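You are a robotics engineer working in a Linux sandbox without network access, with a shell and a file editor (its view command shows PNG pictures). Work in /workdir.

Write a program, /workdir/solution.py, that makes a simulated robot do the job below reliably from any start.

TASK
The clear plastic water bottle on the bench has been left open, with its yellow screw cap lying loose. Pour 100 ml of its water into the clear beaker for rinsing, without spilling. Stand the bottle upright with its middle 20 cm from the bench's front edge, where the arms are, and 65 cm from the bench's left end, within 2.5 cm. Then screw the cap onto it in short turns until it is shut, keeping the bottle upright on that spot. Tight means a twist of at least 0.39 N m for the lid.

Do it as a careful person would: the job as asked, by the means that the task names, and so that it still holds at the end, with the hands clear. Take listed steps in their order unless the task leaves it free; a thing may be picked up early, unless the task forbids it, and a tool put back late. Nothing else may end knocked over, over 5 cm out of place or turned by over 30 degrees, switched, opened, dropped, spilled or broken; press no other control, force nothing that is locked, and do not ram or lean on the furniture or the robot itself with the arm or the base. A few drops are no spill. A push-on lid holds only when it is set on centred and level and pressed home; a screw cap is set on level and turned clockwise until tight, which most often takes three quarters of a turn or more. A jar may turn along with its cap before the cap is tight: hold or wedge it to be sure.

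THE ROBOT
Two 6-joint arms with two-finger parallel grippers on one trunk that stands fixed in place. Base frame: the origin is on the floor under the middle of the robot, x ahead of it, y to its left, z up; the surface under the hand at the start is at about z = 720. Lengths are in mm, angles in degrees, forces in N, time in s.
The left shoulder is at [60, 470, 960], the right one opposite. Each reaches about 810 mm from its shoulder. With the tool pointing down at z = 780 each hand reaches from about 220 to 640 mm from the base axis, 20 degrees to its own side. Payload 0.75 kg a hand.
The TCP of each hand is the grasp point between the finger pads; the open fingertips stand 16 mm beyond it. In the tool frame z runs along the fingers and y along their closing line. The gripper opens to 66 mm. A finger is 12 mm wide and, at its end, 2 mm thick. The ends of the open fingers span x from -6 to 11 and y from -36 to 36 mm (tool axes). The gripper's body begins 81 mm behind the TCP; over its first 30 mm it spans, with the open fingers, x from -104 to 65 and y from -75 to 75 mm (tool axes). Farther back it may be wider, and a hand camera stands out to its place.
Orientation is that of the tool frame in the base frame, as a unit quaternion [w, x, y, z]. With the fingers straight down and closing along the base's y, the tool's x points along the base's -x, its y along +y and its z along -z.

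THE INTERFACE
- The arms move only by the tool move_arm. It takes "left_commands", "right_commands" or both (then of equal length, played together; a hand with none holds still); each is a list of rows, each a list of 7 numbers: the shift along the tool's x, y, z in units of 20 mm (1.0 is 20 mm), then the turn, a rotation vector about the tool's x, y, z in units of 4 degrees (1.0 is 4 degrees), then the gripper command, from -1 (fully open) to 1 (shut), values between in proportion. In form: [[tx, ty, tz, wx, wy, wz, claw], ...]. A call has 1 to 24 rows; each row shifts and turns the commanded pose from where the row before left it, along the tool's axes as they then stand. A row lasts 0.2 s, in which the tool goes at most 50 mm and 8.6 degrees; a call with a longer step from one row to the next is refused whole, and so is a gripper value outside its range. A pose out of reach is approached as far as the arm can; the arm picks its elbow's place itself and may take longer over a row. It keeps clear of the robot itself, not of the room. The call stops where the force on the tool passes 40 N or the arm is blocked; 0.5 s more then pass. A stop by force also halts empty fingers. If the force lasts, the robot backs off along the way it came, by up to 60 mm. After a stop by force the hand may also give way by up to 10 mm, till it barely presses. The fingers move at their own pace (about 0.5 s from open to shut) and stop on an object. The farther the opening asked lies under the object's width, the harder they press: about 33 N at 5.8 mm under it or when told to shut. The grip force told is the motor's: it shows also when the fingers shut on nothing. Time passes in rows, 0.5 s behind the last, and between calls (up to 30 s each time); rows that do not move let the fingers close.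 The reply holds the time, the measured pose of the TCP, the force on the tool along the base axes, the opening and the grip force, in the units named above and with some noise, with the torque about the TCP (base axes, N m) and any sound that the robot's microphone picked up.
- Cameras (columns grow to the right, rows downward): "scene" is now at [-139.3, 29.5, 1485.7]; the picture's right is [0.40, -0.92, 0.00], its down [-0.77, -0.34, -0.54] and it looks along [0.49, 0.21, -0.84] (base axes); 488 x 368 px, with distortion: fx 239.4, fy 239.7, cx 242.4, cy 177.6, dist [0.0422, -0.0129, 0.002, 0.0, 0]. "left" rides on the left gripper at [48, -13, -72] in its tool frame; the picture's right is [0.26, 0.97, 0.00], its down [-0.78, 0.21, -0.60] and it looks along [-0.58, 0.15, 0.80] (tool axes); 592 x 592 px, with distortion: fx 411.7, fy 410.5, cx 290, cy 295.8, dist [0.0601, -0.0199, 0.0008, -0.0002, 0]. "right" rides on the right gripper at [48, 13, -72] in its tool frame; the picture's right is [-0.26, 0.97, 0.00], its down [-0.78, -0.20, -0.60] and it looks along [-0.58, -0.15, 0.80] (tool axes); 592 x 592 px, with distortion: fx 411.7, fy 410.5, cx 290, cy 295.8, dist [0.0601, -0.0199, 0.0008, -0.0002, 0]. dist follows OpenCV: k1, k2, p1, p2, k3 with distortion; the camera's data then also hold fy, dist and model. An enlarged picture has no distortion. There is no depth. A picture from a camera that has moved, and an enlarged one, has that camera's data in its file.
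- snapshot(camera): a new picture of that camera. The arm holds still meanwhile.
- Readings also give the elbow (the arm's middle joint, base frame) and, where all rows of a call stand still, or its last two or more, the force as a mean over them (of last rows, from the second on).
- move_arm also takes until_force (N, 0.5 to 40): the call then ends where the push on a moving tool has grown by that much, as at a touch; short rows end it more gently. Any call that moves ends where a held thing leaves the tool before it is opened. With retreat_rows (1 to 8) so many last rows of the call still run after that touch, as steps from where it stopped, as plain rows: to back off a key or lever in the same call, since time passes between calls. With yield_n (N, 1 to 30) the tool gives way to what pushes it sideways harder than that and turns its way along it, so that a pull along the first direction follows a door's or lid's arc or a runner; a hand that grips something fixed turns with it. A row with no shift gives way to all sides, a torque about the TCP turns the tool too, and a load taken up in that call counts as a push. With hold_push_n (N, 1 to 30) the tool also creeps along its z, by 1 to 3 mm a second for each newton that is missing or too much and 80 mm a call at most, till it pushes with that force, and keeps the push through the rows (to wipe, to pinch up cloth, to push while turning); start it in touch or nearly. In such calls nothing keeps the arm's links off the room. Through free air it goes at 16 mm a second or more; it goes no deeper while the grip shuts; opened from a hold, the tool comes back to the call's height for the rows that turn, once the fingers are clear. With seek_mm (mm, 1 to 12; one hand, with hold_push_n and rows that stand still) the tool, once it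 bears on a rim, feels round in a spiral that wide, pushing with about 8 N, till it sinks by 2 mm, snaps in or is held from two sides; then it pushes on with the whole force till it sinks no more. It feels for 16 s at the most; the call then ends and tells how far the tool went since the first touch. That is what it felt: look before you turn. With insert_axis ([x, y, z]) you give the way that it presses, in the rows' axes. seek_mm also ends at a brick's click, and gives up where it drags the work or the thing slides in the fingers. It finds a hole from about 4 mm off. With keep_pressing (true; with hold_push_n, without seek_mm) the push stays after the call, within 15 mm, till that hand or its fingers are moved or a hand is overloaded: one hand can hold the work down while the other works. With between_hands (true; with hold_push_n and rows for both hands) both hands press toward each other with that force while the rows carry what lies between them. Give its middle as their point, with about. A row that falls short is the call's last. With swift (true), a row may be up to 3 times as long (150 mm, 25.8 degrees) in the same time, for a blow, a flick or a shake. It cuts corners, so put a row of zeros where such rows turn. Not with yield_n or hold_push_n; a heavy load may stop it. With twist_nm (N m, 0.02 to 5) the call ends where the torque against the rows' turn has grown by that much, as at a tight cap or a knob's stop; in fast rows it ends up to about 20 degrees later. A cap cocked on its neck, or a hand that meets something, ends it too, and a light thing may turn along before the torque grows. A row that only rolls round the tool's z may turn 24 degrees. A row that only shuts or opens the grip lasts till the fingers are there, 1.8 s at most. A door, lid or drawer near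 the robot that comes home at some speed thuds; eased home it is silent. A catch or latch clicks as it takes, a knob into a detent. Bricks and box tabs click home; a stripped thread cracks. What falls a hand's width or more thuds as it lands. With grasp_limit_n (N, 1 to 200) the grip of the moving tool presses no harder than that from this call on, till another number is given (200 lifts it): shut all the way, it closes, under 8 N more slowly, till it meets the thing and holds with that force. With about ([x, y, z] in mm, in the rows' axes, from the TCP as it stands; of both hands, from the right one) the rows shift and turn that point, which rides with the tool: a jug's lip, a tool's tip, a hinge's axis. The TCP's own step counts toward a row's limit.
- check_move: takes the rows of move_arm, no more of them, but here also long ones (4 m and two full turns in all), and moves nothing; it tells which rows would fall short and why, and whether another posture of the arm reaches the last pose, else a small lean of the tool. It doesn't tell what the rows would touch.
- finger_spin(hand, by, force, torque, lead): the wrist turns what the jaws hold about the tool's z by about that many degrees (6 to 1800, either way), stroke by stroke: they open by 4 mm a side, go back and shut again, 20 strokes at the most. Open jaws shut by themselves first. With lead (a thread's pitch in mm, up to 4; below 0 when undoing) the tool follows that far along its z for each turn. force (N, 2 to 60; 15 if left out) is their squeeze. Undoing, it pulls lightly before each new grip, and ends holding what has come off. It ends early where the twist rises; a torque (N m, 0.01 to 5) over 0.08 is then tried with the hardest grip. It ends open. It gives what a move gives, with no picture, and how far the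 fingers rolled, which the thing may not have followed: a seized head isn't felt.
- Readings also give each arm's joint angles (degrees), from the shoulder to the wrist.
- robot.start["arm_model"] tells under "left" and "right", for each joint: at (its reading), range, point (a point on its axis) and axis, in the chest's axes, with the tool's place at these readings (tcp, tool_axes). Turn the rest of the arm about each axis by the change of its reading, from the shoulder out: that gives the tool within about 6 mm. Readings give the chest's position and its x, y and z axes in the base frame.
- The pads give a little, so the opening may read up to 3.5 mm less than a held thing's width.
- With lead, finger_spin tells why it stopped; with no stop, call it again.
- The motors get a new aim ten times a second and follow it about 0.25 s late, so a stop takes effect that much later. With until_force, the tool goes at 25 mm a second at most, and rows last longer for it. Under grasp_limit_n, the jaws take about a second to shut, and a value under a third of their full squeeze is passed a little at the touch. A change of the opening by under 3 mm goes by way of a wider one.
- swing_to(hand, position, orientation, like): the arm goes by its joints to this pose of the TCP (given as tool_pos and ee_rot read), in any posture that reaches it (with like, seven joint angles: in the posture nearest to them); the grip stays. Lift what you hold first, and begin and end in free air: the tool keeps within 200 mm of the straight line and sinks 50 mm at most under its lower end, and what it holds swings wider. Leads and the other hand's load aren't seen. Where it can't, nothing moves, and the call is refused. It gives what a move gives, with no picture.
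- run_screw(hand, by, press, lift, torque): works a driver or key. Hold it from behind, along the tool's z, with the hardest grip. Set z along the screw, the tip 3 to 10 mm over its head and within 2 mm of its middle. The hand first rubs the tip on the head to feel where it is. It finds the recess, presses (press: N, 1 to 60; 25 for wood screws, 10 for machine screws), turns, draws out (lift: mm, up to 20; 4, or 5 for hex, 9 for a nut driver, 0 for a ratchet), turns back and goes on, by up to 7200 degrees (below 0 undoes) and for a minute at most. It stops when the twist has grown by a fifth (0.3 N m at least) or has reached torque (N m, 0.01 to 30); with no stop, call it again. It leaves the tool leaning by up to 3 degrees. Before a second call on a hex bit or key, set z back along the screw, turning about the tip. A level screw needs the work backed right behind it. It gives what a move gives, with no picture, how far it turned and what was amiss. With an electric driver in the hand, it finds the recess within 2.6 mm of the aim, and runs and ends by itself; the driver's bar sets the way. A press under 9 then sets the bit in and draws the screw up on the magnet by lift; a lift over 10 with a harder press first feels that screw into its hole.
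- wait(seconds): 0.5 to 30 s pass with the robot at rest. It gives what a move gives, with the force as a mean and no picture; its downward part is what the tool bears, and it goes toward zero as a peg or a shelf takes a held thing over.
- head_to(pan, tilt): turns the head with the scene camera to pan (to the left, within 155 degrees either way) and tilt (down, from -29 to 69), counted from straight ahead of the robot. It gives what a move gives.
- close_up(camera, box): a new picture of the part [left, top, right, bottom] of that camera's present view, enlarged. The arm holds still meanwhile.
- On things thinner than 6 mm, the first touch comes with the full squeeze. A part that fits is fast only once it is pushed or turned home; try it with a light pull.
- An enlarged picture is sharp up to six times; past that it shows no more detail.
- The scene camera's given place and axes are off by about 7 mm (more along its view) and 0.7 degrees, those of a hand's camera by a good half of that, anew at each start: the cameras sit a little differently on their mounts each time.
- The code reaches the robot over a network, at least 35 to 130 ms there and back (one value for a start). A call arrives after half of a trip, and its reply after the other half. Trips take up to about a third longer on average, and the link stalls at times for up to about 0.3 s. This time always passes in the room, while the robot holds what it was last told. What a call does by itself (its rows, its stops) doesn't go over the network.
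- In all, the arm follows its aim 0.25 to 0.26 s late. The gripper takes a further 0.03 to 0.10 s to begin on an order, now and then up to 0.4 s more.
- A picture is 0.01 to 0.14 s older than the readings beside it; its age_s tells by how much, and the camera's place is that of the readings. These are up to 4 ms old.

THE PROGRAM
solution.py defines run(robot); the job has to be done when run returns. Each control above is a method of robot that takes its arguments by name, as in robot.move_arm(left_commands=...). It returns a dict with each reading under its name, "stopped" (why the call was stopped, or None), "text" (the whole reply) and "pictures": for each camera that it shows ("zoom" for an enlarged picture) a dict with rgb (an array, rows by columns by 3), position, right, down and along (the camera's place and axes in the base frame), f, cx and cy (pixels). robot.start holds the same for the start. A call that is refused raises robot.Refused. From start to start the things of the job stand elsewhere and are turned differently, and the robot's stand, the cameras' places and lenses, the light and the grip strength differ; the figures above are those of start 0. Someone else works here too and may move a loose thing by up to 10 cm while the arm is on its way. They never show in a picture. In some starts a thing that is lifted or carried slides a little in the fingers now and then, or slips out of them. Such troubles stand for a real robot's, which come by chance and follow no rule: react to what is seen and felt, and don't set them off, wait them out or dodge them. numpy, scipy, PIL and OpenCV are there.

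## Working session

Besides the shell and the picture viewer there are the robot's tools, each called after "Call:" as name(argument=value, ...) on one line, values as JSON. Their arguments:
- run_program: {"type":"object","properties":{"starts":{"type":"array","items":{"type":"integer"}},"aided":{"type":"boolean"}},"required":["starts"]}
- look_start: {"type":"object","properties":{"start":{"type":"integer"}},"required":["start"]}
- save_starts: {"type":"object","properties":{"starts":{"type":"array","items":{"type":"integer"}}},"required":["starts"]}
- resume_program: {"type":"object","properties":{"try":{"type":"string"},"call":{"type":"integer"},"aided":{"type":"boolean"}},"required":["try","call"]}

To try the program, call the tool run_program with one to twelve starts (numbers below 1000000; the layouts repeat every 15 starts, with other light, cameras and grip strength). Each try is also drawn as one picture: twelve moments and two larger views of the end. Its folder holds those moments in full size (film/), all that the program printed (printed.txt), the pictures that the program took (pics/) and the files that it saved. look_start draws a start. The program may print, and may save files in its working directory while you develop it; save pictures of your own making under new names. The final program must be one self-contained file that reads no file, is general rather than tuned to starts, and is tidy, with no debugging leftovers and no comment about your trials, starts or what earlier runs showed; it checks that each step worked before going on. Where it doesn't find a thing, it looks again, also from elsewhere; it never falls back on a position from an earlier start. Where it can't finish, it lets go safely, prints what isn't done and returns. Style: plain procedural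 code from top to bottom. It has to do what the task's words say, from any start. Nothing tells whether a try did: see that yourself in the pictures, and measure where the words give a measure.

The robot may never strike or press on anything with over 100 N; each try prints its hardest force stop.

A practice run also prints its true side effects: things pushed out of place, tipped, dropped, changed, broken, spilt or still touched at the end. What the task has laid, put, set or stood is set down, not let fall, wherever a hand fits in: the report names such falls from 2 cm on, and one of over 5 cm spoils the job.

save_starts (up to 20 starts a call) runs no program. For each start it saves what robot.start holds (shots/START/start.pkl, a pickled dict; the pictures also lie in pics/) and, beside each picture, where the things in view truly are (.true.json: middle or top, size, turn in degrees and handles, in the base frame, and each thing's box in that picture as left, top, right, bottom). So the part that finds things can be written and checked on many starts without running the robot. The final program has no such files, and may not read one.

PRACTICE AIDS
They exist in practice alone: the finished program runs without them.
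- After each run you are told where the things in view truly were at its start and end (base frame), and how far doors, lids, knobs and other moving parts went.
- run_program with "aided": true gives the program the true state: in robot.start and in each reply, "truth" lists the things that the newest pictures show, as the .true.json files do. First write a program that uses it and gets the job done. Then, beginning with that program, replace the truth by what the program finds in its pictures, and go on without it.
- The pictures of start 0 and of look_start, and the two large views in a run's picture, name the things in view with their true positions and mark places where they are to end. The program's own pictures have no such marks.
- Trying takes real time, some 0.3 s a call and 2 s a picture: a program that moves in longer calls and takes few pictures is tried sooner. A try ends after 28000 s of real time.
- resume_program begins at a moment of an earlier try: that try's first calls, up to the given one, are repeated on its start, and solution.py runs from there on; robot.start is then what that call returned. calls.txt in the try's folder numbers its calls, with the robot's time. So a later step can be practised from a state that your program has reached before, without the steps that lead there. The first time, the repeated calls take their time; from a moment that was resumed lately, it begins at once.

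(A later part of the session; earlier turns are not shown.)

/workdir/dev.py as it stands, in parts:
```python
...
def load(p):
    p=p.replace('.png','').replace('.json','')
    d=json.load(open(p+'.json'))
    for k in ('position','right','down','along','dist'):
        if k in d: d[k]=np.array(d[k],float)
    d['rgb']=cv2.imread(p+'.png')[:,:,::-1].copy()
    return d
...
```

Call:
run_program(starts=[150,151,152,153,154,155,156,157,158,159,160,161])

```text
start 150: the program ran to its end; ended at 526 s after 397 calls; force stops 0; side effects: none; picture: runs/034_start150/film.png
truly, at the start (base frame, mm): deionised water bottle middle [360.0, -56.0, 826.0], turned -81.0 degrees; lab beaker middle [441.0, 45.0, 767.0], turned -8.0 degrees; bench top top [510.0, -320.0, 720.0], turned -90.0 degrees; lid middle [290.0, 100.0, 726.0], turned -90.0 degrees; sponge middle [470.0, 230.0, 735.0]; creased connector part middle [509.0, -190.0, 736.0], turned -105.0 degrees; tester socket contacts middle [598.0, 100.0, 773.0], slid to -0.0 (shut 0.0, open 2.0); tester switch middle [557.0, 0.0, 746.0], turned to -12.0 degrees (shut -12.0, open 12.0); lot card middle [490.0, -300.0, 721.0], turned -95.0 degrees; test button middle [600.0, 18.0, 776.0], slid to -0.0 (shut 0.0, open 3.0); continuity tester middle [620.0, 60.0, 748.0], turned -90.0 degrees; connector part middle [504.0, -385.0, 736.0], turned -98.0 degrees
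truly, at the end (base frame, mm): deionised water bottle middle [354.0, 10.0, 826.0], turned -87.0 degrees; lab beaker middle [441.0, 45.0, 767.0], turned -8.0 degrees; bench top top [510.0, -320.0, 720.0], turned -90.0 degrees; lid middle [354.0, 10.0, 930.0], turned 60.0 degrees; lot card middle [490.0, -300.0, 721.0], turned -95.0 degrees; creased connector part middle [509.0, -190.0, 736.0], turned -105.0 degrees; ioniser fan middle [570.0, 549.0, 835.0], turned to -0.0 degrees (shut 0.0, open 360.0); part tray middle [650.0, -300.0, 724.0], turned -90.0 degrees; bench ioniser middle [570.0, 547.0, 812.0], turned -90.0 degrees; connector part middle [673.0, -230.0, 739.0], turned -87.0 degrees; connector part middle [673.0, -276.0, 739.0], turned -93.0 degrees; connector part middle [673.0, -324.0, 739.0], turned -82.0 degrees; tester switch middle [557.0, 0.0, 746.0], turned to -12.0 degrees (shut -12.0, open 12.0); connector part middle [673.0, -370.0, 739.0], turned -96.0 degrees; test button middle [600.0, 18.0, 776.0], slid to -0.0 (shut 0.0, open 3.0); parts scale tare button middle [714.0, -125.0, 739.0], slid to -0.0 (shut 0.0, open 2.0)
truly, parts that move: tester socket contacts slides from 0 (shut) to 2 (open) mm: -0 at the start, -0 to -0 on the way, -0 at the end; tester switch turns from -12 (shut) to 12 (open) degrees: -12 at the start, -12 to -12 on the way, -12 at the end; test button slides from 0 (shut) to 3 (open) mm: -0 at the start, -0 to -0 on the way, -0 at the end; ioniser fan turns from 0 (shut) to 360 (open) degrees: -0 at the start, -0 to -0 on the way, -0 at the end; ioniser switch turns from -12 (shut) to 12 (open) degrees: -12 at the start, -12 to -12 on the way, -12 at the end; flux remover spray trigger turns from 0 (shut) to 20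 (open) degrees: -0 at the start, -0 to -0 on the way, -0 at the end; parts scale tare button slides from 0 (shut) to 2 (open) mm: -0 at the start, -0 to -0 on the way, -0 at the end; board two forty-three socket contacts slides from 0 (shut) to 2 (open) mm: -0 at the start, -0 to -0 on the way, -0 at the end
Poured 99 ml; the bottle stands shut on its spot.

start 151: the program ran to its end; ended at 588 s after 447 calls; force stops 0; side effects: none; picture: runs/034_start151/film.png
truly, at the start (base frame, mm): deionised water bottle middle [541.0, -96.0, 826.0], turned 149.0 degrees; lab beaker middle [474.0, 165.0, 767.0], turned 125.0 degrees; bench top top [610.0, -270.0, 720.0], turned -90.0 degrees; lid middle [390.0, 150.0, 726.0], turned -90.0 degrees; connector part middle [624.0, -736.0, 761.0], turned -94.0 degrees; board two forty-two socket contacts middle [648.0, -693.0, 749.0], slid to -0.0 (shut 0.0, open 2.0); sponge middle [570.0, 280.0, 735.0]; tweezers middle [582.0, -889.0, 724.0], turned -90.0 degrees; tweezer leaf middle [577.0, -882.0, 724.0], turned to -0.0 degrees (shut 0.0, open 4.0); circuit board middle [662.0, -694.0, 749.0], turned -94.0 degrees; number two pallet middle [660.0, -720.0, 741.0], turned -94.0 degrees; number two pallet clamp middle [680.0, -740.0, 760.0], turned to -0.0 degrees (shut 0.0, open 105.0); tester switch middle [657.0, 50.0, 746.0], turned to -12.0 degrees (shut -12.0, open 12.0)
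truly, at the end (base frame, mm): deionised water bottle middle [451.0, 66.0, 826.0], turned 160.0 degrees; lab beaker middle [474.0, 165.0, 767.0], turned 125.0 degrees; bench top top [610.0, -270.0, 720.0], turned -90.0 degrees; lid middle [451.0, 66.0, 930.0], turned -1.0 degrees; lot card middle [590.0, -250.0, 721.0], turned -95.0 degrees; creased connector part middle [609.0, -140.0, 736.0], turned -105.0 degrees; part tray middle [750.0, -250.0, 724.0], turned -90.0 degrees; ioniser fan middle [670.0, 599.0, 835.0], turned to -0.0 degrees (shut 0.0, open 360.0); circuit board middle [630.0, -510.0, 723.0], turned -82.0 degrees
truly, parts that move: board two forty-two socket contacts slides from 0 (shut) to 2 (open) mm: -0 at the start, -0 to -0 on the way, -0 at the end; tweezer leaf turns from 0 (shut) to 4 (open) degrees: -0 at the start, -0 to -0 on the way, -0 at the end; number two pallet clamp turns from 0 (shut) to 105 (open) degrees: -0 at the start, -0 to -0 on the way, -0 at the end; tester switch turns from -12 (shut) to 12 (open) degrees: -12 at the start, -12 to -12 on the way, -12 at the end; ioniser fan turns from 0 (shut) to 360 (open) degrees: -0 at the start, -0 to -0 on the way, -0 at the end; ioniser switch turns from -12 (shut) to 12 (open) degrees: -12 at the start, -12 to -12 on the way, -12 at the end; tester socket contacts slides from 0 (shut) to 2 (open) mm: -0 at the start, -0 to -0 on the way, -0 at the end; test button slides from 0 (shut) to 3 (open) mm: -0 at the start, -0 to -0 on the way, -0 at the end
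Poured 99 ml; the bottle stands shut on its spot.

start 152: the program ran to its end; ended at 567 s after 443 calls; force stops 0; side effects: none; picture: runs/034_start152/film.png
truly, at the start (base frame, mm): deionised water bottle middle [374.0, -198.0, 826.0], turned 66.0 degrees; lab beaker middle [514.0, 34.0, 767.0], turned -152.0 degrees; bench top top [560.0, -370.0, 720.0], turned -90.0 degrees; lid middle [340.0, 50.0, 726.0], turned -90.0 degrees; sponge middle [520.0, 180.0, 735.0]; tester socket contacts middle [648.0, 50.0, 773.0], slid to -0.0 (shut 0.0, open 2.0); tester switch middle [607.0, -50.0, 746.0], turned to -12.0 degrees (shut -12.0, open 12.0); lot card middle [540.0, -350.0, 721.0], turned -95.0 degrees; test button middle [650.0, -32.0, 776.0], slid to -0.0 (shut 0.0, open 3.0); creased connector part middle [559.0, -240.0, 736.0], turned -105.0 degrees; connector part middle [554.0, -435.0, 736.0], turned -98.0 degrees; continuity tester middle [670.0, 10.0, 748.0], turned -90.0 degrees
truly, at the end (base frame, mm): deionised water bottle middle [403.0, -40.0, 826.0], turned 58.0 degrees; lab beaker middle [514.0, 34.0, 767.0], turned -152.0 degrees; bench top top [560.0, -370.0, 720.0], turned -90.0 degrees; lid middle [403.0, -40.0, 930.0], turned 59.0 degrees; creased connector part middle [559.0, -240.0, 736.0], turned -105.0 degrees; lot card middle [540.0, -350.0, 721.0], turned -95.0 degrees; connector part middle [554.0, -435.0, 736.0], turned -98.0 degrees; ioniser fan middle [620.0, 499.0, 835.0], turned to -0.0 degrees (shut 0.0, open 360.0); tester switch middle [607.0, -50.0, 746.0], turned to -12.0 degrees (shut -12.0, open 12.0); test button middle [650.0, -32.0, 776.0], slid to -0.0 (shut 0.0, open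 3.0); part tray middle [700.0, -350.0, 724.0], turned -90.0 degrees; bench ioniser middle [620.0, 497.0, 812.0], turned -90.0 degrees; connector part middle [723.0, -280.0, 739.0], turned -87.0 degrees; connector part middle [723.0, -326.0, 739.0], turned -93.0 degrees; connector part middle [723.0, -374.0, 739.0], turned -82.0 degrees; parts scale tare button middle [764.0, -175.0, 739.0], slid to -0.0 (shut 0.0, open 2.0)
truly, parts that move: tester socket contacts slides from 0 (shut) to 2 (open) mm: -0 at the start, -0 to -0 on the way, -0 at the end; tester switch turns from -12 (shut) to 12 (open) degrees: -12 at the start, -12 to -12 on the way, -12 at the end; test button slides from 0 (shut) to 3 (open) mm: -0 at the start, -0 to -0 on the way, -0 at the end; ioniser fan turns from 0 (shut) to 360 (open) degrees: -0 at the start, -0 to -0 on the way, -0 at the end; board two forty-three socket contacts slides from 0 (shut) to 2 (open) mm: -0 at the start, -0 to -0 on the way, -0 at the end; ioniser switch turns from -12 (shut) to 12 (open) degrees: -12 at the start, -12 to -12 on the way, -12 at the end; parts scale tare button slides from 0 (shut) to 2 (open) mm: -0 at the start, -0 to -0 on the way, -0 at the end
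Poured 100 ml; the bottle stands shut on its spot.

start 153: the program ran to its end; ended at 539 s after 398 calls; force stops 0; side effects: none; picture: runs/034_start153/film.png
truly, at the start (base frame, mm): deionised water bottle middle [376.0, -47.0, 826.0], turned 70.0 degrees; lab beaker middle [562.0, 54.0, 767.0], turned 170.0 degrees; bench top top [610.0, -270.0, 720.0], turned -90.0 degrees; lid middle [390.0, 150.0, 726.0], turned -90.0 degrees
truly, at the end (base frame, mm): deionised water bottle middle [450.0, 60.0, 826.0], turned 54.0 degrees; lab beaker middle [562.0, 54.0, 767.0], turned 170.0 degrees; bench top top [610.0, -270.0, 720.0], turned -90.0 degrees; lid middle [450.0, 60.0, 930.0], turned 53.0 degrees; lot card middle [590.0, -250.0, 721.0], turned -95.0 degrees; creased connector part middle [609.0, -140.0, 736.0], turned -105.0 degrees; part tray middle [750.0, -250.0, 724.0], turned -90.0 degrees; ioniser fan middle [670.0, 598.0, 835.0], turned to -0.0 degrees (shut 0.0, open 360.0); circuit board middle [630.0, -510.0, 723.0], turned -82.0 degrees
truly, parts that move: ioniser fan turns from 0 (shut) to 360 (open) degrees: -0 at the start, -0 to -0 on the way, -0 at the end; ioniser switch turns from -12 (shut) to 12 (open) degrees: -12 at the start, -12 to -12 on the way, -12 at the end; tester socket contacts slides from 0 (shut) to 2 (open) mm: -0 at the start, -0 to -0 on the way, -0 at the end; test button slides from 0 (shut) to 3 (open) mm: -0 at the start, -0 to -0 on the way, -0 at the end; tester switch turns from -12 (shut) to 12 (open) degrees: -12 at the start, -12 to -12 on the way, -12 at the end; board two forty-three socket contacts slides from 0 (shut) to 2 (open) mm: -0 at the start, -0 to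 -0 on the way, -0 at the end; parts scale tare button slides from 0 (shut) to 2 (open) mm: -0 at the start, -0 to -0 on the way, -0 at the end
Poured 99 ml; the bottle stands shut on its spot.

start 154: the program ran to its end; ended at 612 s after 444 calls; force stops 0; side effects: none; picture: runs/034_start154/film.png
truly, at the start (base frame, mm): deionised water bottle middle [559.0, -48.0, 826.0], turned 95.0 degrees; lab beaker middle [372.0, 182.0, 767.0], turned 106.0 degrees; bench top top [560.0, -320.0, 720.0], turned -90.0 degrees; lid middle [340.0, 100.0, 726.0], turned -90.0 degrees; sponge middle [520.0, 230.0, 735.0]; creased connector part middle [559.0, -190.0, 736.0], turned -105.0 degrees; tester switch middle [607.0, 0.0, 746.0], turned to -12.0 degrees (shut -12.0, open 12.0); tester socket contacts middle [648.0, 100.0, 773.0], slid to -0.0 (shut 0.0, open 2.0); test button middle [650.0, 18.0, 776.0], slid to -0.0 (shut 0.0, open 3.0); lot card middle [540.0, -300.0, 721.0], turned -95.0 degrees
truly, at the end (base frame, mm): deionised water bottle middle [398.0, 7.0, 826.0], turned 110.0 degrees; lab beaker middle [372.0, 182.0, 767.0], turned 106.0 degrees; bench top top [560.0, -320.0, 720.0], turned -90.0 degrees; lid middle [398.0, 7.0, 930.0], turned -67.0 degrees; lot card middle [540.0, -300.0, 721.0], turned -95.0 degrees; creased connector part middle [559.0, -190.0, 736.0], turned -105.0 degrees; connector part middle [554.0, -385.0, 736.0], turned -98.0 degrees; ioniser fan middle [620.0, 548.0, 835.0], turned to -0.0 degrees (shut 0.0, open 360.0); bench ioniser middle [620.0, 547.0, 812.0], turned -90.0 degrees; part tray middle [700.0, -300.0, 724.0], turned -90.0 degrees; tester switch middle [607.0, 0.0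, 746.0], turned to -12.0 degrees (shut -12.0, open 12.0); connector part middle [723.0, -277.0, 739.0], turned -93.0 degrees; connector part middle [723.0, -230.0, 739.0], turned -87.0 degrees; connector part middle [723.0, -324.0, 739.0], turned -82.0 degrees; test button middle [650.0, 18.0, 776.0], slid to -0.0 (shut 0.0, open 3.0); connector part middle [723.0, -371.0, 739.0], turned -96.0 degrees
truly, parts that move: tester switch turns from -12 (shut) to 12 (open) degrees: -12 at the start, -12 to -12 on the way, -12 at the end; tester socket contacts slides from 0 (shut) to 2 (open) mm: -0 at the start, -0 to -0 on the way, -0 at the end; test button slides from 0 (shut) to 3 (open) mm: -0 at the start, -0 to -0 on the way, -0 at the end; ioniser fan turns from 0 (shut) to 360 (open) degrees: -0 at the start, -0 to -0 on the way, -0 at the end; ioniser switch turns from -12 (shut) to 12 (open) degrees: -12 at the start, -12 to -12 on the way, -12 at the end; flux remover spray trigger turns from 0 (shut) to 20 (open) degrees: -0 at the start, -0 to -0 on the way, -0 at the end; parts scale tare button slides from 0 (shut) to 2 (open) mm: -0 at the start, -0 to -0 on the way, -0 at the end; board two forty-three socket contacts slides from 0 (shut) to 2 (open) mm: -0 at the start, -0 to -0 on the way, -0 at the end
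Poured 99 ml; the bottle stands shut on its spot.

start 155: the program ran to its end; ended at 570 s after 425 calls; force stops 0; side effects: none; picture: runs/034_start155/film.png
truly, at the start (base frame, mm): deionised water bottle middle [299.0, 16.0, 826.0], turned 146.0 degrees; lab beaker middle [496.0, -21.0, 767.0], turned 1.0 degrees; bench top top [510.0, -320.0, 720.0], turned -90.0 degrees; lid middle [290.0, 100.0, 726.0], turned -90.0 degrees; creased connector part middle [509.0, -190.0, 736.0], turned -105.0 degrees; sponge middle [470.0, 230.0, 735.0]; lot card middle [490.0, -300.0, 721.0], turned -95.0 degrees; test button middle [600.0, 18.0, 776.0], slid to -0.0 (shut 0.0, open 3.0); tester socket contacts middle [598.0, 100.0, 773.0], slid to -0.0 (shut 0.0, open 2.0); connector part middle [504.0, -385.0, 736.0], turned -98.0 degrees
truly, at the end (base frame, mm): deionised water bottle middle [354.0, 13.0, 826.0], turned 128.0 degrees; lab beaker middle [496.0, -21.0, 767.0], turned 1.0 degrees; bench top top [510.0, -320.0, 720.0], turned -90.0 degrees; lid middle [354.0, 13.0, 930.0], turned 145.0 degrees; lot card middle [490.0, -300.0, 721.0], turned -95.0 degrees; creased connector part middle [509.0, -190.0, 736.0], turned -105.0 degrees; ioniser fan middle [570.0, 549.0, 835.0], turned to -0.0 degrees (shut 0.0, open 360.0); part tray middle [650.0, -300.0, 724.0], turned -90.0 degrees; connector part middle [673.0, -276.0, 739.0], turned -93.0 degrees; connector part middle [673.0, -230.0, 739.0], turned -87.0 degrees; connector part middle [673.0, -324.0, 739.0], turned -82.0 degrees; bench ioniser middle [570.0, 547.0, 812.0], turned -90.0 degrees; connector part middle [673.0, -370.0, 739.0], turned -96.0 degrees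; test button middle [600.0, 18.0, 776.0], slid to -0.0 (shut 0.0, open 3.0); parts scale tare button middle [714.0, -125.0, 739.0], slid to -0.0 (shut 0.0, open 2.0); circuit board middle [530.0, -560.0, 723.0], turned -82.0 degrees
truly, parts that move: test button slides from 0 (shut) to 3 (open) mm: -0 at the start, -0 to -0 on the way, -0 at the end; tester socket contacts slides from 0 (shut) to 2 (open) mm: -0 at the start, -0 to -0 on the way, -0 at the end; ioniser fan turns from 0 (shut) to 360 (open) degrees: -0 at the start, -0 to -0 on the way, -0 at the end; flux remover spray trigger turns from 0 (shut) to 20 (open) degrees: -0 at the start, -0 to -0 on the way, -0 at the end; ioniser switch turns from -12 (shut) to 12 (open) degrees: -12 at the start, -12 to -12 on the way, -12 at the end; tester switch turns from -12 (shut) to 12 (open) degrees: -12 at the start, -12 to -12 on the way, -12 at the end; board two forty-three socket contacts slides from 0 (shut) to 2 (open) mm: -0 at the start, -0 to -0 on the way, -0 at the end; parts scale tare button slides from 0 (shut) to 2 (open) mm: -0 at the start, -0 to -0 on the way, -0 at the end
Poured 103 ml; the bottle stands shut on its spot.

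start 156: the program ran to its end; ended at 562 s after 434 calls; force stops 0; side effects: none; picture: runs/034_start156/film.png
truly, at the start (base frame, mm): deionised water bottle middle [469.0, -29.0, 826.0], turned -178.0 degrees; lab beaker middle [496.0, 74.0, 767.0], turned 146.0 degrees; bench top top [560.0, -270.0, 720.0], turned -90.0 degrees; lid middle [340.0, 150.0, 726.0], turned -90.0 degrees
truly, at the end (base frame, mm): deionised water bottle middle [399.0, 57.0, 826.0], turned -168.0 degrees; lab beaker middle [496.0, 74.0, 767.0], turned 146.0 degrees; bench top top [560.0, -270.0, 720.0], turned -90.0 degrees; lot card middle [540.0, -250.0, 721.0], turned -95.0 degrees; lid middle [399.0, 57.0, 930.0], turned 74.0 degrees; connector part middle [554.0, -335.0, 736.0], turned -98.0 degrees; creased connector part middle [559.0, -140.0, 736.0], turned -105.0 degrees; ioniser fan middle [620.0, 599.0, 835.0], turned to -0.0 degrees (shut 0.0, open 360.0); part tray middle [700.0, -250.0, 724.0], turned -90.0 degrees; connector part middle [723.0, -274.0, 739.0], turned -82.0 degrees; connector part middle [723.0, -226.0, 739.0], turned -93.0 degrees; connector part middle [723.0, -320.0, 739.0], turned -96.0 degrees; circuit board middle [580.0, -510.0, 723.0], turned -82.0 degrees; connector part middle [723.0, -180.0, 739.0], turned -87.0 degrees; bench ioniser middle [620.0, 597.0, 812.0], turned -90.0 degrees; sponge middle [520.0, 280.0, 735.0]
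truly, parts that move: ioniser fan turns from 0 (shut) to 360 (open) degrees: -0 at the start, -0 to -0 on the way, -0 at the end; ioniser switch turns from -12 (shut) to 12 (open) degrees: -12 at the start, -12 to -12 on the way, -12 at the end; tester socket contacts slides from 0 (shut) to 2 (open) mm: -0 at the start, -0 to -0 on the way, -0 at the end; flux remover spray trigger turns from 0 (shut) to 20 (open) degrees: -0 at the start, -0 to -0 on the way, -0 at the end; test button slides from 0 (shut) to 3 (open) mm: -0 at the start, -0 to -0 on the way, -0 at the end; tester switch turns from -12 (shut) to 12 (open) degrees: -12 at the start, -12 to -12 on the way, -12 at the end; board two forty-three socket contacts slides from 0 (shut) to 2 (open) mm: -0 at the start, -0 to -0 on the way, -0 at the end; parts scale tare button slides from 0 (shut) to 2 (open) mm: -0 at the start, -0 to -0 on the way, -0 at the end
Poured 101 ml; the bottle stands shut on its spot.

start 157: the program ran to its end; ended at 577 s after 429 calls; force stops 0; side effects: none; picture: runs/034_start157/film.png
truly, at the start (base frame, mm): deionised water bottle middle [400.0, -70.0, 826.0], turned -90.0 degrees; lab beaker middle [439.0, 72.0, 767.0], turned -66.0 degrees; bench top top [510.0, -320.0, 720.0], turned -90.0 degrees; lid middle [290.0, 100.0, 726.0], turned -90.0 degrees; sponge middle [470.0, 230.0, 735.0]; creased connector part middle [509.0, -190.0, 736.0], turned -105.0 degrees; lot card middle [490.0, -300.0, 721.0], turned -95.0 degrees; tester socket contacts middle [598.0, 100.0, 773.0], slid to -0.0 (shut 0.0, open 2.0); test button middle [600.0, 18.0, 776.0], slid to -0.0 (shut 0.0, open 3.0); continuity tester middle [620.0, 60.0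, 748.0], turned -90.0 degrees; connector part middle [504.0, -385.0, 736.0], turned -98.0 degrees
truly, at the end (base frame, mm): deionised water bottle middle [350.0, 8.0, 826.0], turned -80.0 degrees; lab beaker middle [439.0, 72.0, 767.0], turned -66.0 degrees; bench top top [510.0, -320.0, 720.0], turned -90.0 degrees; lid middle [350.0, 8.0, 930.0], turned 57.0 degrees; lot card middle [490.0, -300.0, 721.0], turned -95.0 degrees; creased connector part middle [509.0, -190.0, 736.0], turned -105.0 degrees; ioniser fan middle [570.0, 549.0, 835.0], turned to -0.0 degrees (shut 0.0, open 360.0); part tray middle [650.0, -300.0, 724.0], turned -90.0 degrees; connector part middle [673.0, -276.0, 739.0], turned -93.0 degrees; connector part middle [673.0, -230.0, 739.0], turned -87.0 degrees; bench ioniser middle [570.0, 547.0, 812.0], turned -90.0 degrees; connector part middle [673.0, -324.0, 739.0], turned -82.0 degrees; connector part middle [673.0, -370.0, 739.0], turned -96.0 degrees; tester switch middle [557.0, 0.0, 746.0], turned to -12.0 degrees (shut -12.0, open 12.0); test button middle [600.0, 18.0, 776.0], slid to -0.0 (shut 0.0, open 3.0); parts scale tare button middle [714.0, -125.0, 739.0], slid to -0.0 (shut 0.0, open 2.0)
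truly, parts that move: tester socket contacts slides from 0 (shut) to 2 (open) mm: -0 at the start, -0 to -0 on the way, -0 at the end; test button slides from 0 (shut) to 3 (open) mm: -0 at the start, -0 to -0 on the way, -0 at the end; ioniser fan turns from 0 (shut) to 360 (open) degrees: -0 at the start, -0 to -0 on the way, -0 at the end; ioniser switch turns from -12 (shut) to 12 (open) degrees: -12 at the start, -12 to -12 on the way, -12 at the end; flux remover spray trigger turns from 0 (shut) to 20 (open) degrees: -0 at the start, -0 to -0 on the way, -0 at the end; tester switch turns from -12 (shut) to 12 (open) degrees: -12 at the start, -12 to -12 on the way, -12 at the end; board two forty-three socket contacts slides from 0 (shut) to 2 (open) mm: -0 at the start, -0 to -0 on the way, -0 at the end; parts scale tare button slides from 0 (shut) to 2 (open) mm: -0 at the start, -0 to -0 on the way, -0 at the end
Poured 98 ml; the bottle stands shut on its spot.

start 158: the program ran to its end; ended at 586 s after 432 calls; force stops 0; side effects: none; picture: runs/034_start158/film.png
truly, at the start (base frame, mm): deionised water bottle middle [612.0, -98.0, 826.0], turned 11.0 degrees; lab beaker middle [477.0, 108.0, 767.0], turned 6.0 degrees; bench top top [610.0, -320.0, 720.0], turned -90.0 degrees; lid middle [390.0, 100.0, 726.0], turned -90.0 degrees
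truly, at the end (base frame, mm): deionised water bottle middle [452.0, 3.0, 826.0], turned 21.0 degrees; lab beaker middle [477.0, 108.0, 767.0], turned 6.0 degrees; bench top top [610.0, -320.0, 720.0], turned -90.0 degrees; lid middle [452.0, 3.0, 930.0], turned -21.0 degrees; lot card middle [590.0, -300.0, 721.0], turned -95.0 degrees; creased connector part middle [609.0, -190.0, 736.0], turned -105.0 degrees; connector part middle [604.0, -385.0, 736.0], turned -98.0 degrees; connector part middle [619.0, -455.0, 736.0], turned -70.0 degrees; ioniser fan middle [670.0, 549.0, 835.0], turned to -0.0 degrees (shut 0.0, open 360.0); part tray middle [750.0, -300.0, 724.0], turned -90.0 degrees; tester switch middle [657.0, 0.0, 746.0], turned to -12.0 degrees (shut -12.0, open 12.0)
truly, parts that move: ioniser fan turns from 0 (shut) to 360 (open) degrees: -0 at the start, -0 to -0 on the way, -0 at the end; ioniser switch turns from -12 (shut) to 12 (open) degrees: -12 at the start, -12 to -12 on the way, -12 at the end; tester socket contacts slides from 0 (shut) to 2 (open) mm: -0 at the start, -0 to -0 on the way, -0 at the end; flux remover spray trigger turns from 0 (shut) to 20 (open) degrees: -0 at the start, -0 to -0 on the way, -0 at the end; test button slides from 0 (shut) to 3 (open) mm: -0 at the start, -0 to -0 on the way, -0 at the end; tester switch turns from -12 (shut) to 12 (open) degrees: -12 at the start, -12 to -12 on the way, -12 at the end; parts scale tare button slides from 0 (shut) to 2 (open) mm: -0 at the start, -0 to -0 on the way, -0 at the end
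Poured 101 ml; the bottle stands shut on its spot.

start 159: the program ran to its end; ended at 549 s after 415 calls; force stops 0; side effects: none; picture: runs/034_start159/film.png
truly, at the start (base frame, mm): deionised water bottle middle [495.0, -102.0, 826.0], turned -68.0 degrees; lab beaker middle [472.0, 99.0, 767.0], turned 36.0 degrees; bench top top [510.0, -320.0, 720.0], turned -90.0 degrees; lid middle [290.0, 100.0, 726.0], turned -90.0 degrees; creased connector part middle [509.0, -190.0, 736.0], turned -105.0 degrees; sponge middle [470.0, 230.0, 735.0]; lot card middle [490.0, -300.0, 721.0], turned -95.0 degrees; tester socket contacts middle [598.0, 100.0, 773.0], slid to -0.0 (shut 0.0, open 2.0); connector part middle [504.0, -385.0, 736.0], turned -98.0 degrees; test button middle [600.0, 18.0, 776.0], slid to -0.0 (shut 0.0, open 3.0); continuity tester middle [620.0, 60.0, 748.0], turned -90.0 degrees; connector part middle [519.0, -456.0, 736.0], turned -70.0 degrees; part tray middle [650.0, -300.0, 724.0], turned -90.0 degrees; connector part middle [673.0, -230.0, 739.0], turned -87.0 degrees; connector part middle [673.0, -277.0, 739.0], turned -93.0 degrees
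truly, at the end (base frame, mm): deionised water bottle middle [348.0, -1.0, 826.0], turned -59.0 degrees; lab beaker middle [472.0, 99.0, 767.0], turned 36.0 degrees; bench top top [510.0, -320.0, 720.0], turned -90.0 degrees; lid middle [348.0, -1.0, 930.0], turned 60.0 degrees; lot card middle [490.0, -300.0, 721.0], turned -95.0 degrees; creased connector part middle [509.0, -190.0, 736.0], turned -105.0 degrees; connector part middle [504.0, -385.0, 736.0], turned -98.0 degrees; ioniser fan middle [570.0, 548.0, 835.0], turned to -0.0 degrees (shut 0.0, open 360.0); connector part middle [519.0, -456.0, 736.0], turned -70.0 degrees; part tray middle [650.0, -300.0, 724.0], turned -90.0 degrees; bench ioniser middle [570.0, 547.0, 812.0], turned -90.0 degrees; connector part middle [673.0, -277.0, 739.0], turned -93.0 degrees; connector part middle [673.0, -230.0, 739.0], turned -87.0 degrees; connector part middle [673.0, -324.0, 739.0], turned -82.0 degrees; connector part middle [673.0, -371.0, 739.0], turned -96.0 degrees; tester switch middle [557.0, 0.0, 746.0], turned to -12.0 degrees (shut -12.0, open 12.0)
truly, parts that move: tester socket contacts slides from 0 (shut) to 2 (open) mm: -0 at the start, -0 to -0 on the way, -0 at the end; test button slides from 0 (shut) to 3 (open) mm: -0 at the start, -0 to -0 on the way, -0 at the end; ioniser fan turns from 0 (shut) to 360 (open) degrees: -0 at the start, -0 to -0 on the way, -0 at the end; flux remover spray trigger turns from 0 (shut) to 20 (open) degrees: -0 at the start, -0 to -0 on the way, -0 at the end; ioniser switch turns from -12 (shut) to 12 (open) degrees: -12 at the start, -12 to -12 on the way, -12 at the end; tester switch turns from -12 (shut) to 12 (open) degrees: -12 at the start,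 -12 to -12 on the way, -12 at the end; parts scale tare button slides from 0 (shut) to 2 (open) mm: -0 at the start, -0 to -0 on the way, -0 at the end; board two forty-three socket contacts slides from 0 (shut) to 2 (open) mm: -0 at the start, -0 to -0 on the way, -0 at the end
Poured 101 ml; the bottle stands shut on its spot.

start 160: the program ran to its end; ended at 660 s after 562 calls; force stops 0; side effects: none; picture: runs/034_start160/film.png
truly, at the start (base frame, mm): deionised water bottle middle [418.0, -8.0, 826.0], turned -118.0 degrees; lab beaker middle [569.0, 1.0, 767.0], turned -146.0 degrees; bench top top [610.0, -320.0, 720.0], turned -90.0 degrees; lid middle [390.0, 100.0, 726.0], turned -90.0 degrees
truly, at the end (base frame, mm): deionised water bottle middle [458.0, 21.0, 826.0], turned -132.0 degrees; lab beaker middle [569.0, 1.0, 767.0], turned -146.0 degrees; bench top top [610.0, -320.0, 720.0], turned -90.0 degrees; lid middle [458.0, 21.0, 930.0], turned 65.0 degrees; lot card middle [590.0, -300.0, 721.0], turned -95.0 degrees; creased connector part middle [609.0, -190.0, 736.0], turned -105.0 degrees; ioniser fan middle [670.0, 549.0, 835.0], turned to -0.0 degrees (shut 0.0, open 360.0); part tray middle [750.0, -300.0, 724.0], turned -90.0 degrees; connector part middle [773.0, -276.0, 739.0], turned -93.0 degrees; connector part middle [773.0, -230.0, 739.0], turned -87.0 degrees; bench ioniser middle [670.0, 547.0, 812.0], turned -90.0 degrees; connector part middle [773.0, -324.0, 739.0], turned -82.0 degrees
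truly, parts that move: ioniser fan turns from 0 (shut) to 360 (open) degrees: -0 at the start, -0 to -0 on the way, -0 at the end; ioniser switch turns from -12 (shut) to 12 (open) degrees: -12 at the start, -12 to -12 on the way, -12 at the end; tester socket contacts slides from 0 (shut) to 2 (open) mm: -0 at the start, -0 to -0 on the way, -0 at the end; flux remover spray trigger turns from 0 (shut) to 20 (open) degrees: -0 at the start, -0 to -0 on the way, -0 at the end; test button slides from 0 (shut) to 3 (open) mm: -0 at the start, -0 to -0 on the way, -0 at the end; tester switch turns from -12 (shut) to 12 (open) degrees: -12 at the start, -12 to -12 on the way, -12 at the end; parts scale tare button slides from 0 (shut) to 2 (open) mm: -0 at the start, -0 to -0 on the way, -0 at the end
Poured 103 ml; the bottle stands shut on its spot.

start 161: the program ran to its end; ended at 561 s after 449 calls; force stops 0; side effects: none; picture: runs/034_start161/film.png
truly, at the start (base frame, mm): deionised water bottle middle [360.0, -58.0, 826.0], turned 10.0 degrees; lab beaker middle [586.0, -31.0, 767.0], turned 166.0 degrees; bench top top [610.0, -320.0, 720.0], turned -90.0 degrees; lid middle [390.0, 100.0, 726.0], turned -90.0 degrees; sponge middle [570.0, 230.0, 735.0]; creased connector part middle [609.0, -190.0, 736.0], turned -105.0 degrees; tester socket contacts middle [698.0, 100.0, 773.0], slid to -0.0 (shut 0.0, open 2.0)
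truly, at the end (base frame, mm): deionised water bottle middle [450.0, 12.0, 826.0], turned -6.0 degrees; lab beaker middle [586.0, -31.0, 767.0], turned 166.0 degrees; bench top top [610.0, -320.0, 720.0], turned -90.0 degrees; lid middle [450.0, 12.0, 930.0], turned 60.0 degrees; lot card middle [590.0, -300.0, 721.0], turned -95.0 degrees; creased connector part middle [609.0, -190.0, 736.0], turned -105.0 degrees; ioniser fan middle [670.0, 549.0, 835.0], turned to -0.0 degrees (shut 0.0, open 360.0); part tray middle [750.0, -300.0, 724.0], turned -90.0 degrees; tester switch middle [657.0, 0.0, 746.0], turned to -12.0 degrees (shut -12.0, open 12.0)
truly, parts that move: tester socket contacts slides from 0 (shut) to 2 (open) mm: -0 at the start, -0 to -0 on the way, -0 at the end; ioniser fan turns from 0 (shut) to 360 (open) degrees: -0 at the start, -0 to -0 on the way, -0 at the end; ioniser switch turns from -12 (shut) to 12 (open) degrees: -12 at the start, -12 to -12 on the way, -12 at the end; flux remover spray trigger turns from 0 (shut) to 20 (open) degrees: -0 at the start, -0 to -0 on the way, -0 at the end; test button slides from 0 (shut) to 3 (open) mm: -0 at the start, -0 to -0 on the way, -0 at the end; tester switch turns from -12 (shut) to 12 (open) degrees: -12 at the start, -12 to -12 on the way, -12 at the end; parts scale tare button slides from 0 (shut) to 2 (open) mm: -0 at the start, -0 to -0 on the way, -0 at the end
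Poured 98 ml; the bottle stands shut on its spot.
```

```bash
cd /workdir && ls runs/034_start160 && ls runs/034_start160/film && ls runs/034_start160/pics | wc -l && ls runs/034_start160/pics | tail -8 && tail -25 runs/034_start160/calls.txt | cut -c1-220; cat runs/034_start1*/printed.txt
```

```text
calls.txt
film
film.png
pics
printed.txt
solution.py
00_0s.png
01_19s.png
02_53s.png
03_78s.png
04_129s.png
05_160s.png
06_216s.png
07_271s.png
08_336s.png
09_417s.png
10_542s.png
11_660s.png
226
571_left.json
571_left.png
583_left.json
583_left.png
606_zoom.json
606_zoom.png
607_zoom.json
607_zoom.png
538 632.4 s wait
539 632.4 s snapshot
540 633.9 s move_arm
541 635.1 s move_arm
542 636.3 s move_arm
543 637.5 s move_arm
544 638.7 s move_arm
545 640.1 s move_arm
546 641.2 s move_arm
547 642.8 s move_arm
548 646.2 s move_arm
549 647.4 s move_arm
550 648.2 s move_arm
551 649.0 s move_arm
552 649.7 s move_arm
553 650.7 s move_arm
554 651.5 s move_arm
555 652.3 s move_arm
556 653.2 s move_arm
557 653.9 s move_arm
558 655.5 s move_arm
559 657.5 s move_arm
560 659.7 s move_arm
561 659.8 s close_up
562 659.9 s close_up
Poured 99 ml; the bottle stands shut on its spot.
Poured 99 ml; the bottle stands shut on its spot.
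Poured 100 ml; the bottle stands shut on its spot.
Poured 99 ml; the bottle stands shut on its spot.
Poured 99 ml; the bottle stands shut on its spot.
Poured 103 ml; the bottle stands shut on its spot.
Poured 101 ml; the bottle stands shut on its spot.
Poured 98 ml; the bottle stands shut on its spot.
Poured 101 ml; the bottle stands shut on its spot.
Poured 101 ml; the bottle stands shut on its spot.
Poured 103 ml; the bottle stands shut on its spot.
Poured 98 ml; the bottle stands shut on its spot.
```

View /workdir/runs/034_start160/film.png

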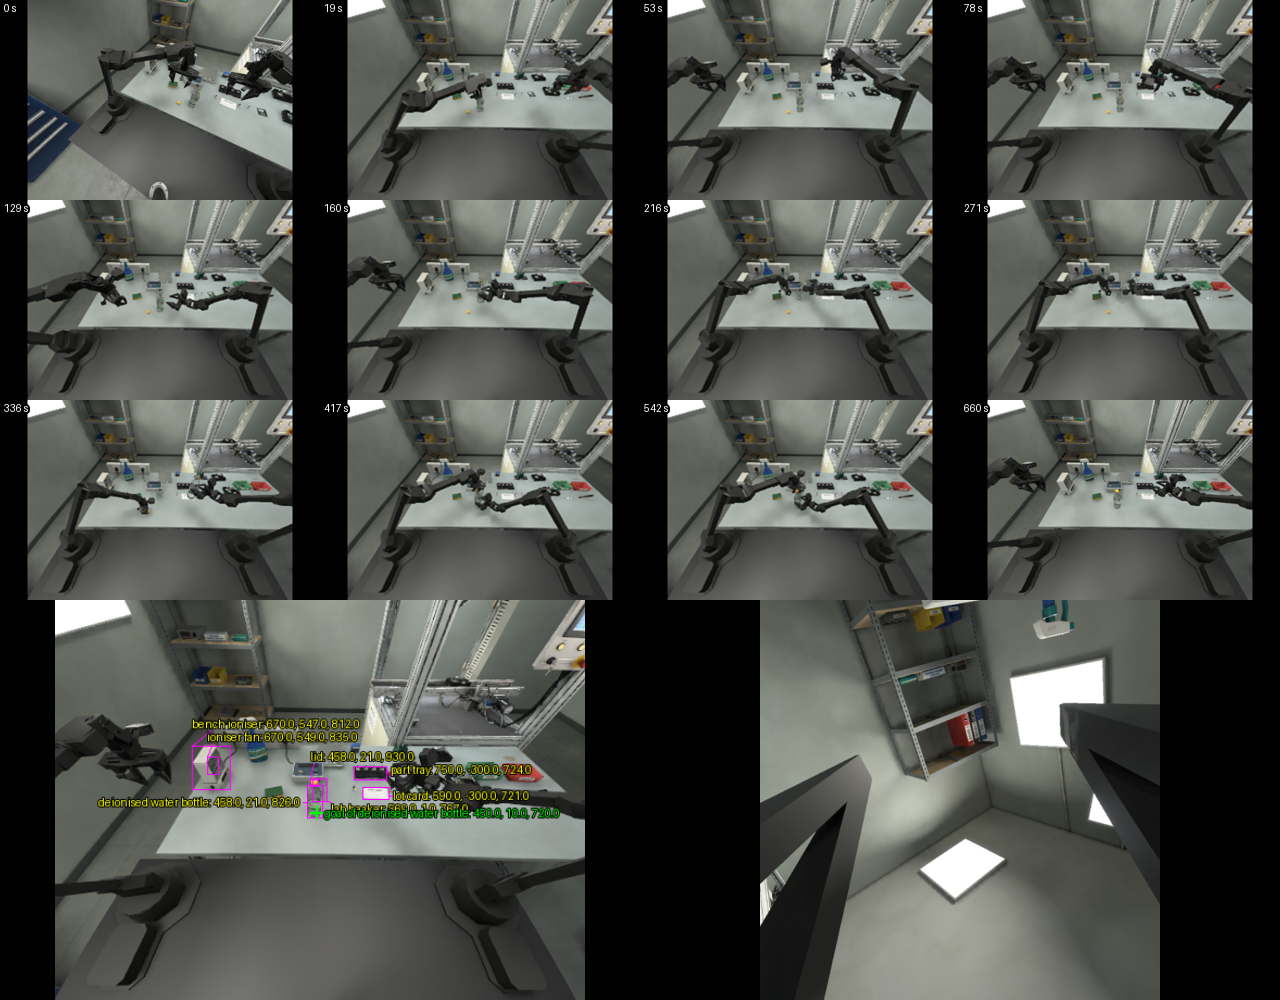

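```bash
cd /workdir && cat > t90.py <<'E'
import glob, json, cv2, numpy as np, sys
pre=sys.argv[1]
A=[];B=[]
for d in sorted(glob.glob('runs/%s_*'%pre)):
    js=sorted(glob.glob(d+'/pics/*_zoom.json'))
    hand=[j for j in js if json.load(open(j))['position'][2]<1300]
    im=cv2.imread(hand[-1].replace('.json','.png'))
    im=cv2.resize(im,(400,400),interpolation=cv2.INTER_AREA); cv2.putText(im,d[-3:],(5,25),0,0.8,(0,0,255),2); A.append(im)
    l=sorted(glob.glob(d+'/pics/*_left.png'))[-1]
    im=cv2.imread(l); im=cv2.resize(im,(400,400),interpolation=cv2.INTER_AREA); cv2.putText(im,d[-3:],(5,25),0,0.8,(0,0,255),2); B.append(im)
for n,L in (('lv',A),('cp',B)):
    while len(L)%4: L.append(np.zeros_like(L[0]))
    cv2.imwrite('/workdir/pics/%s_%s.png'%(n,pre),np.vstack([np.hstack(L[i:i+4]) for i in range(0,len(L),4)]))
E
mkdir -p pics; python3 t90.py 034
```

```text
(no output)
```

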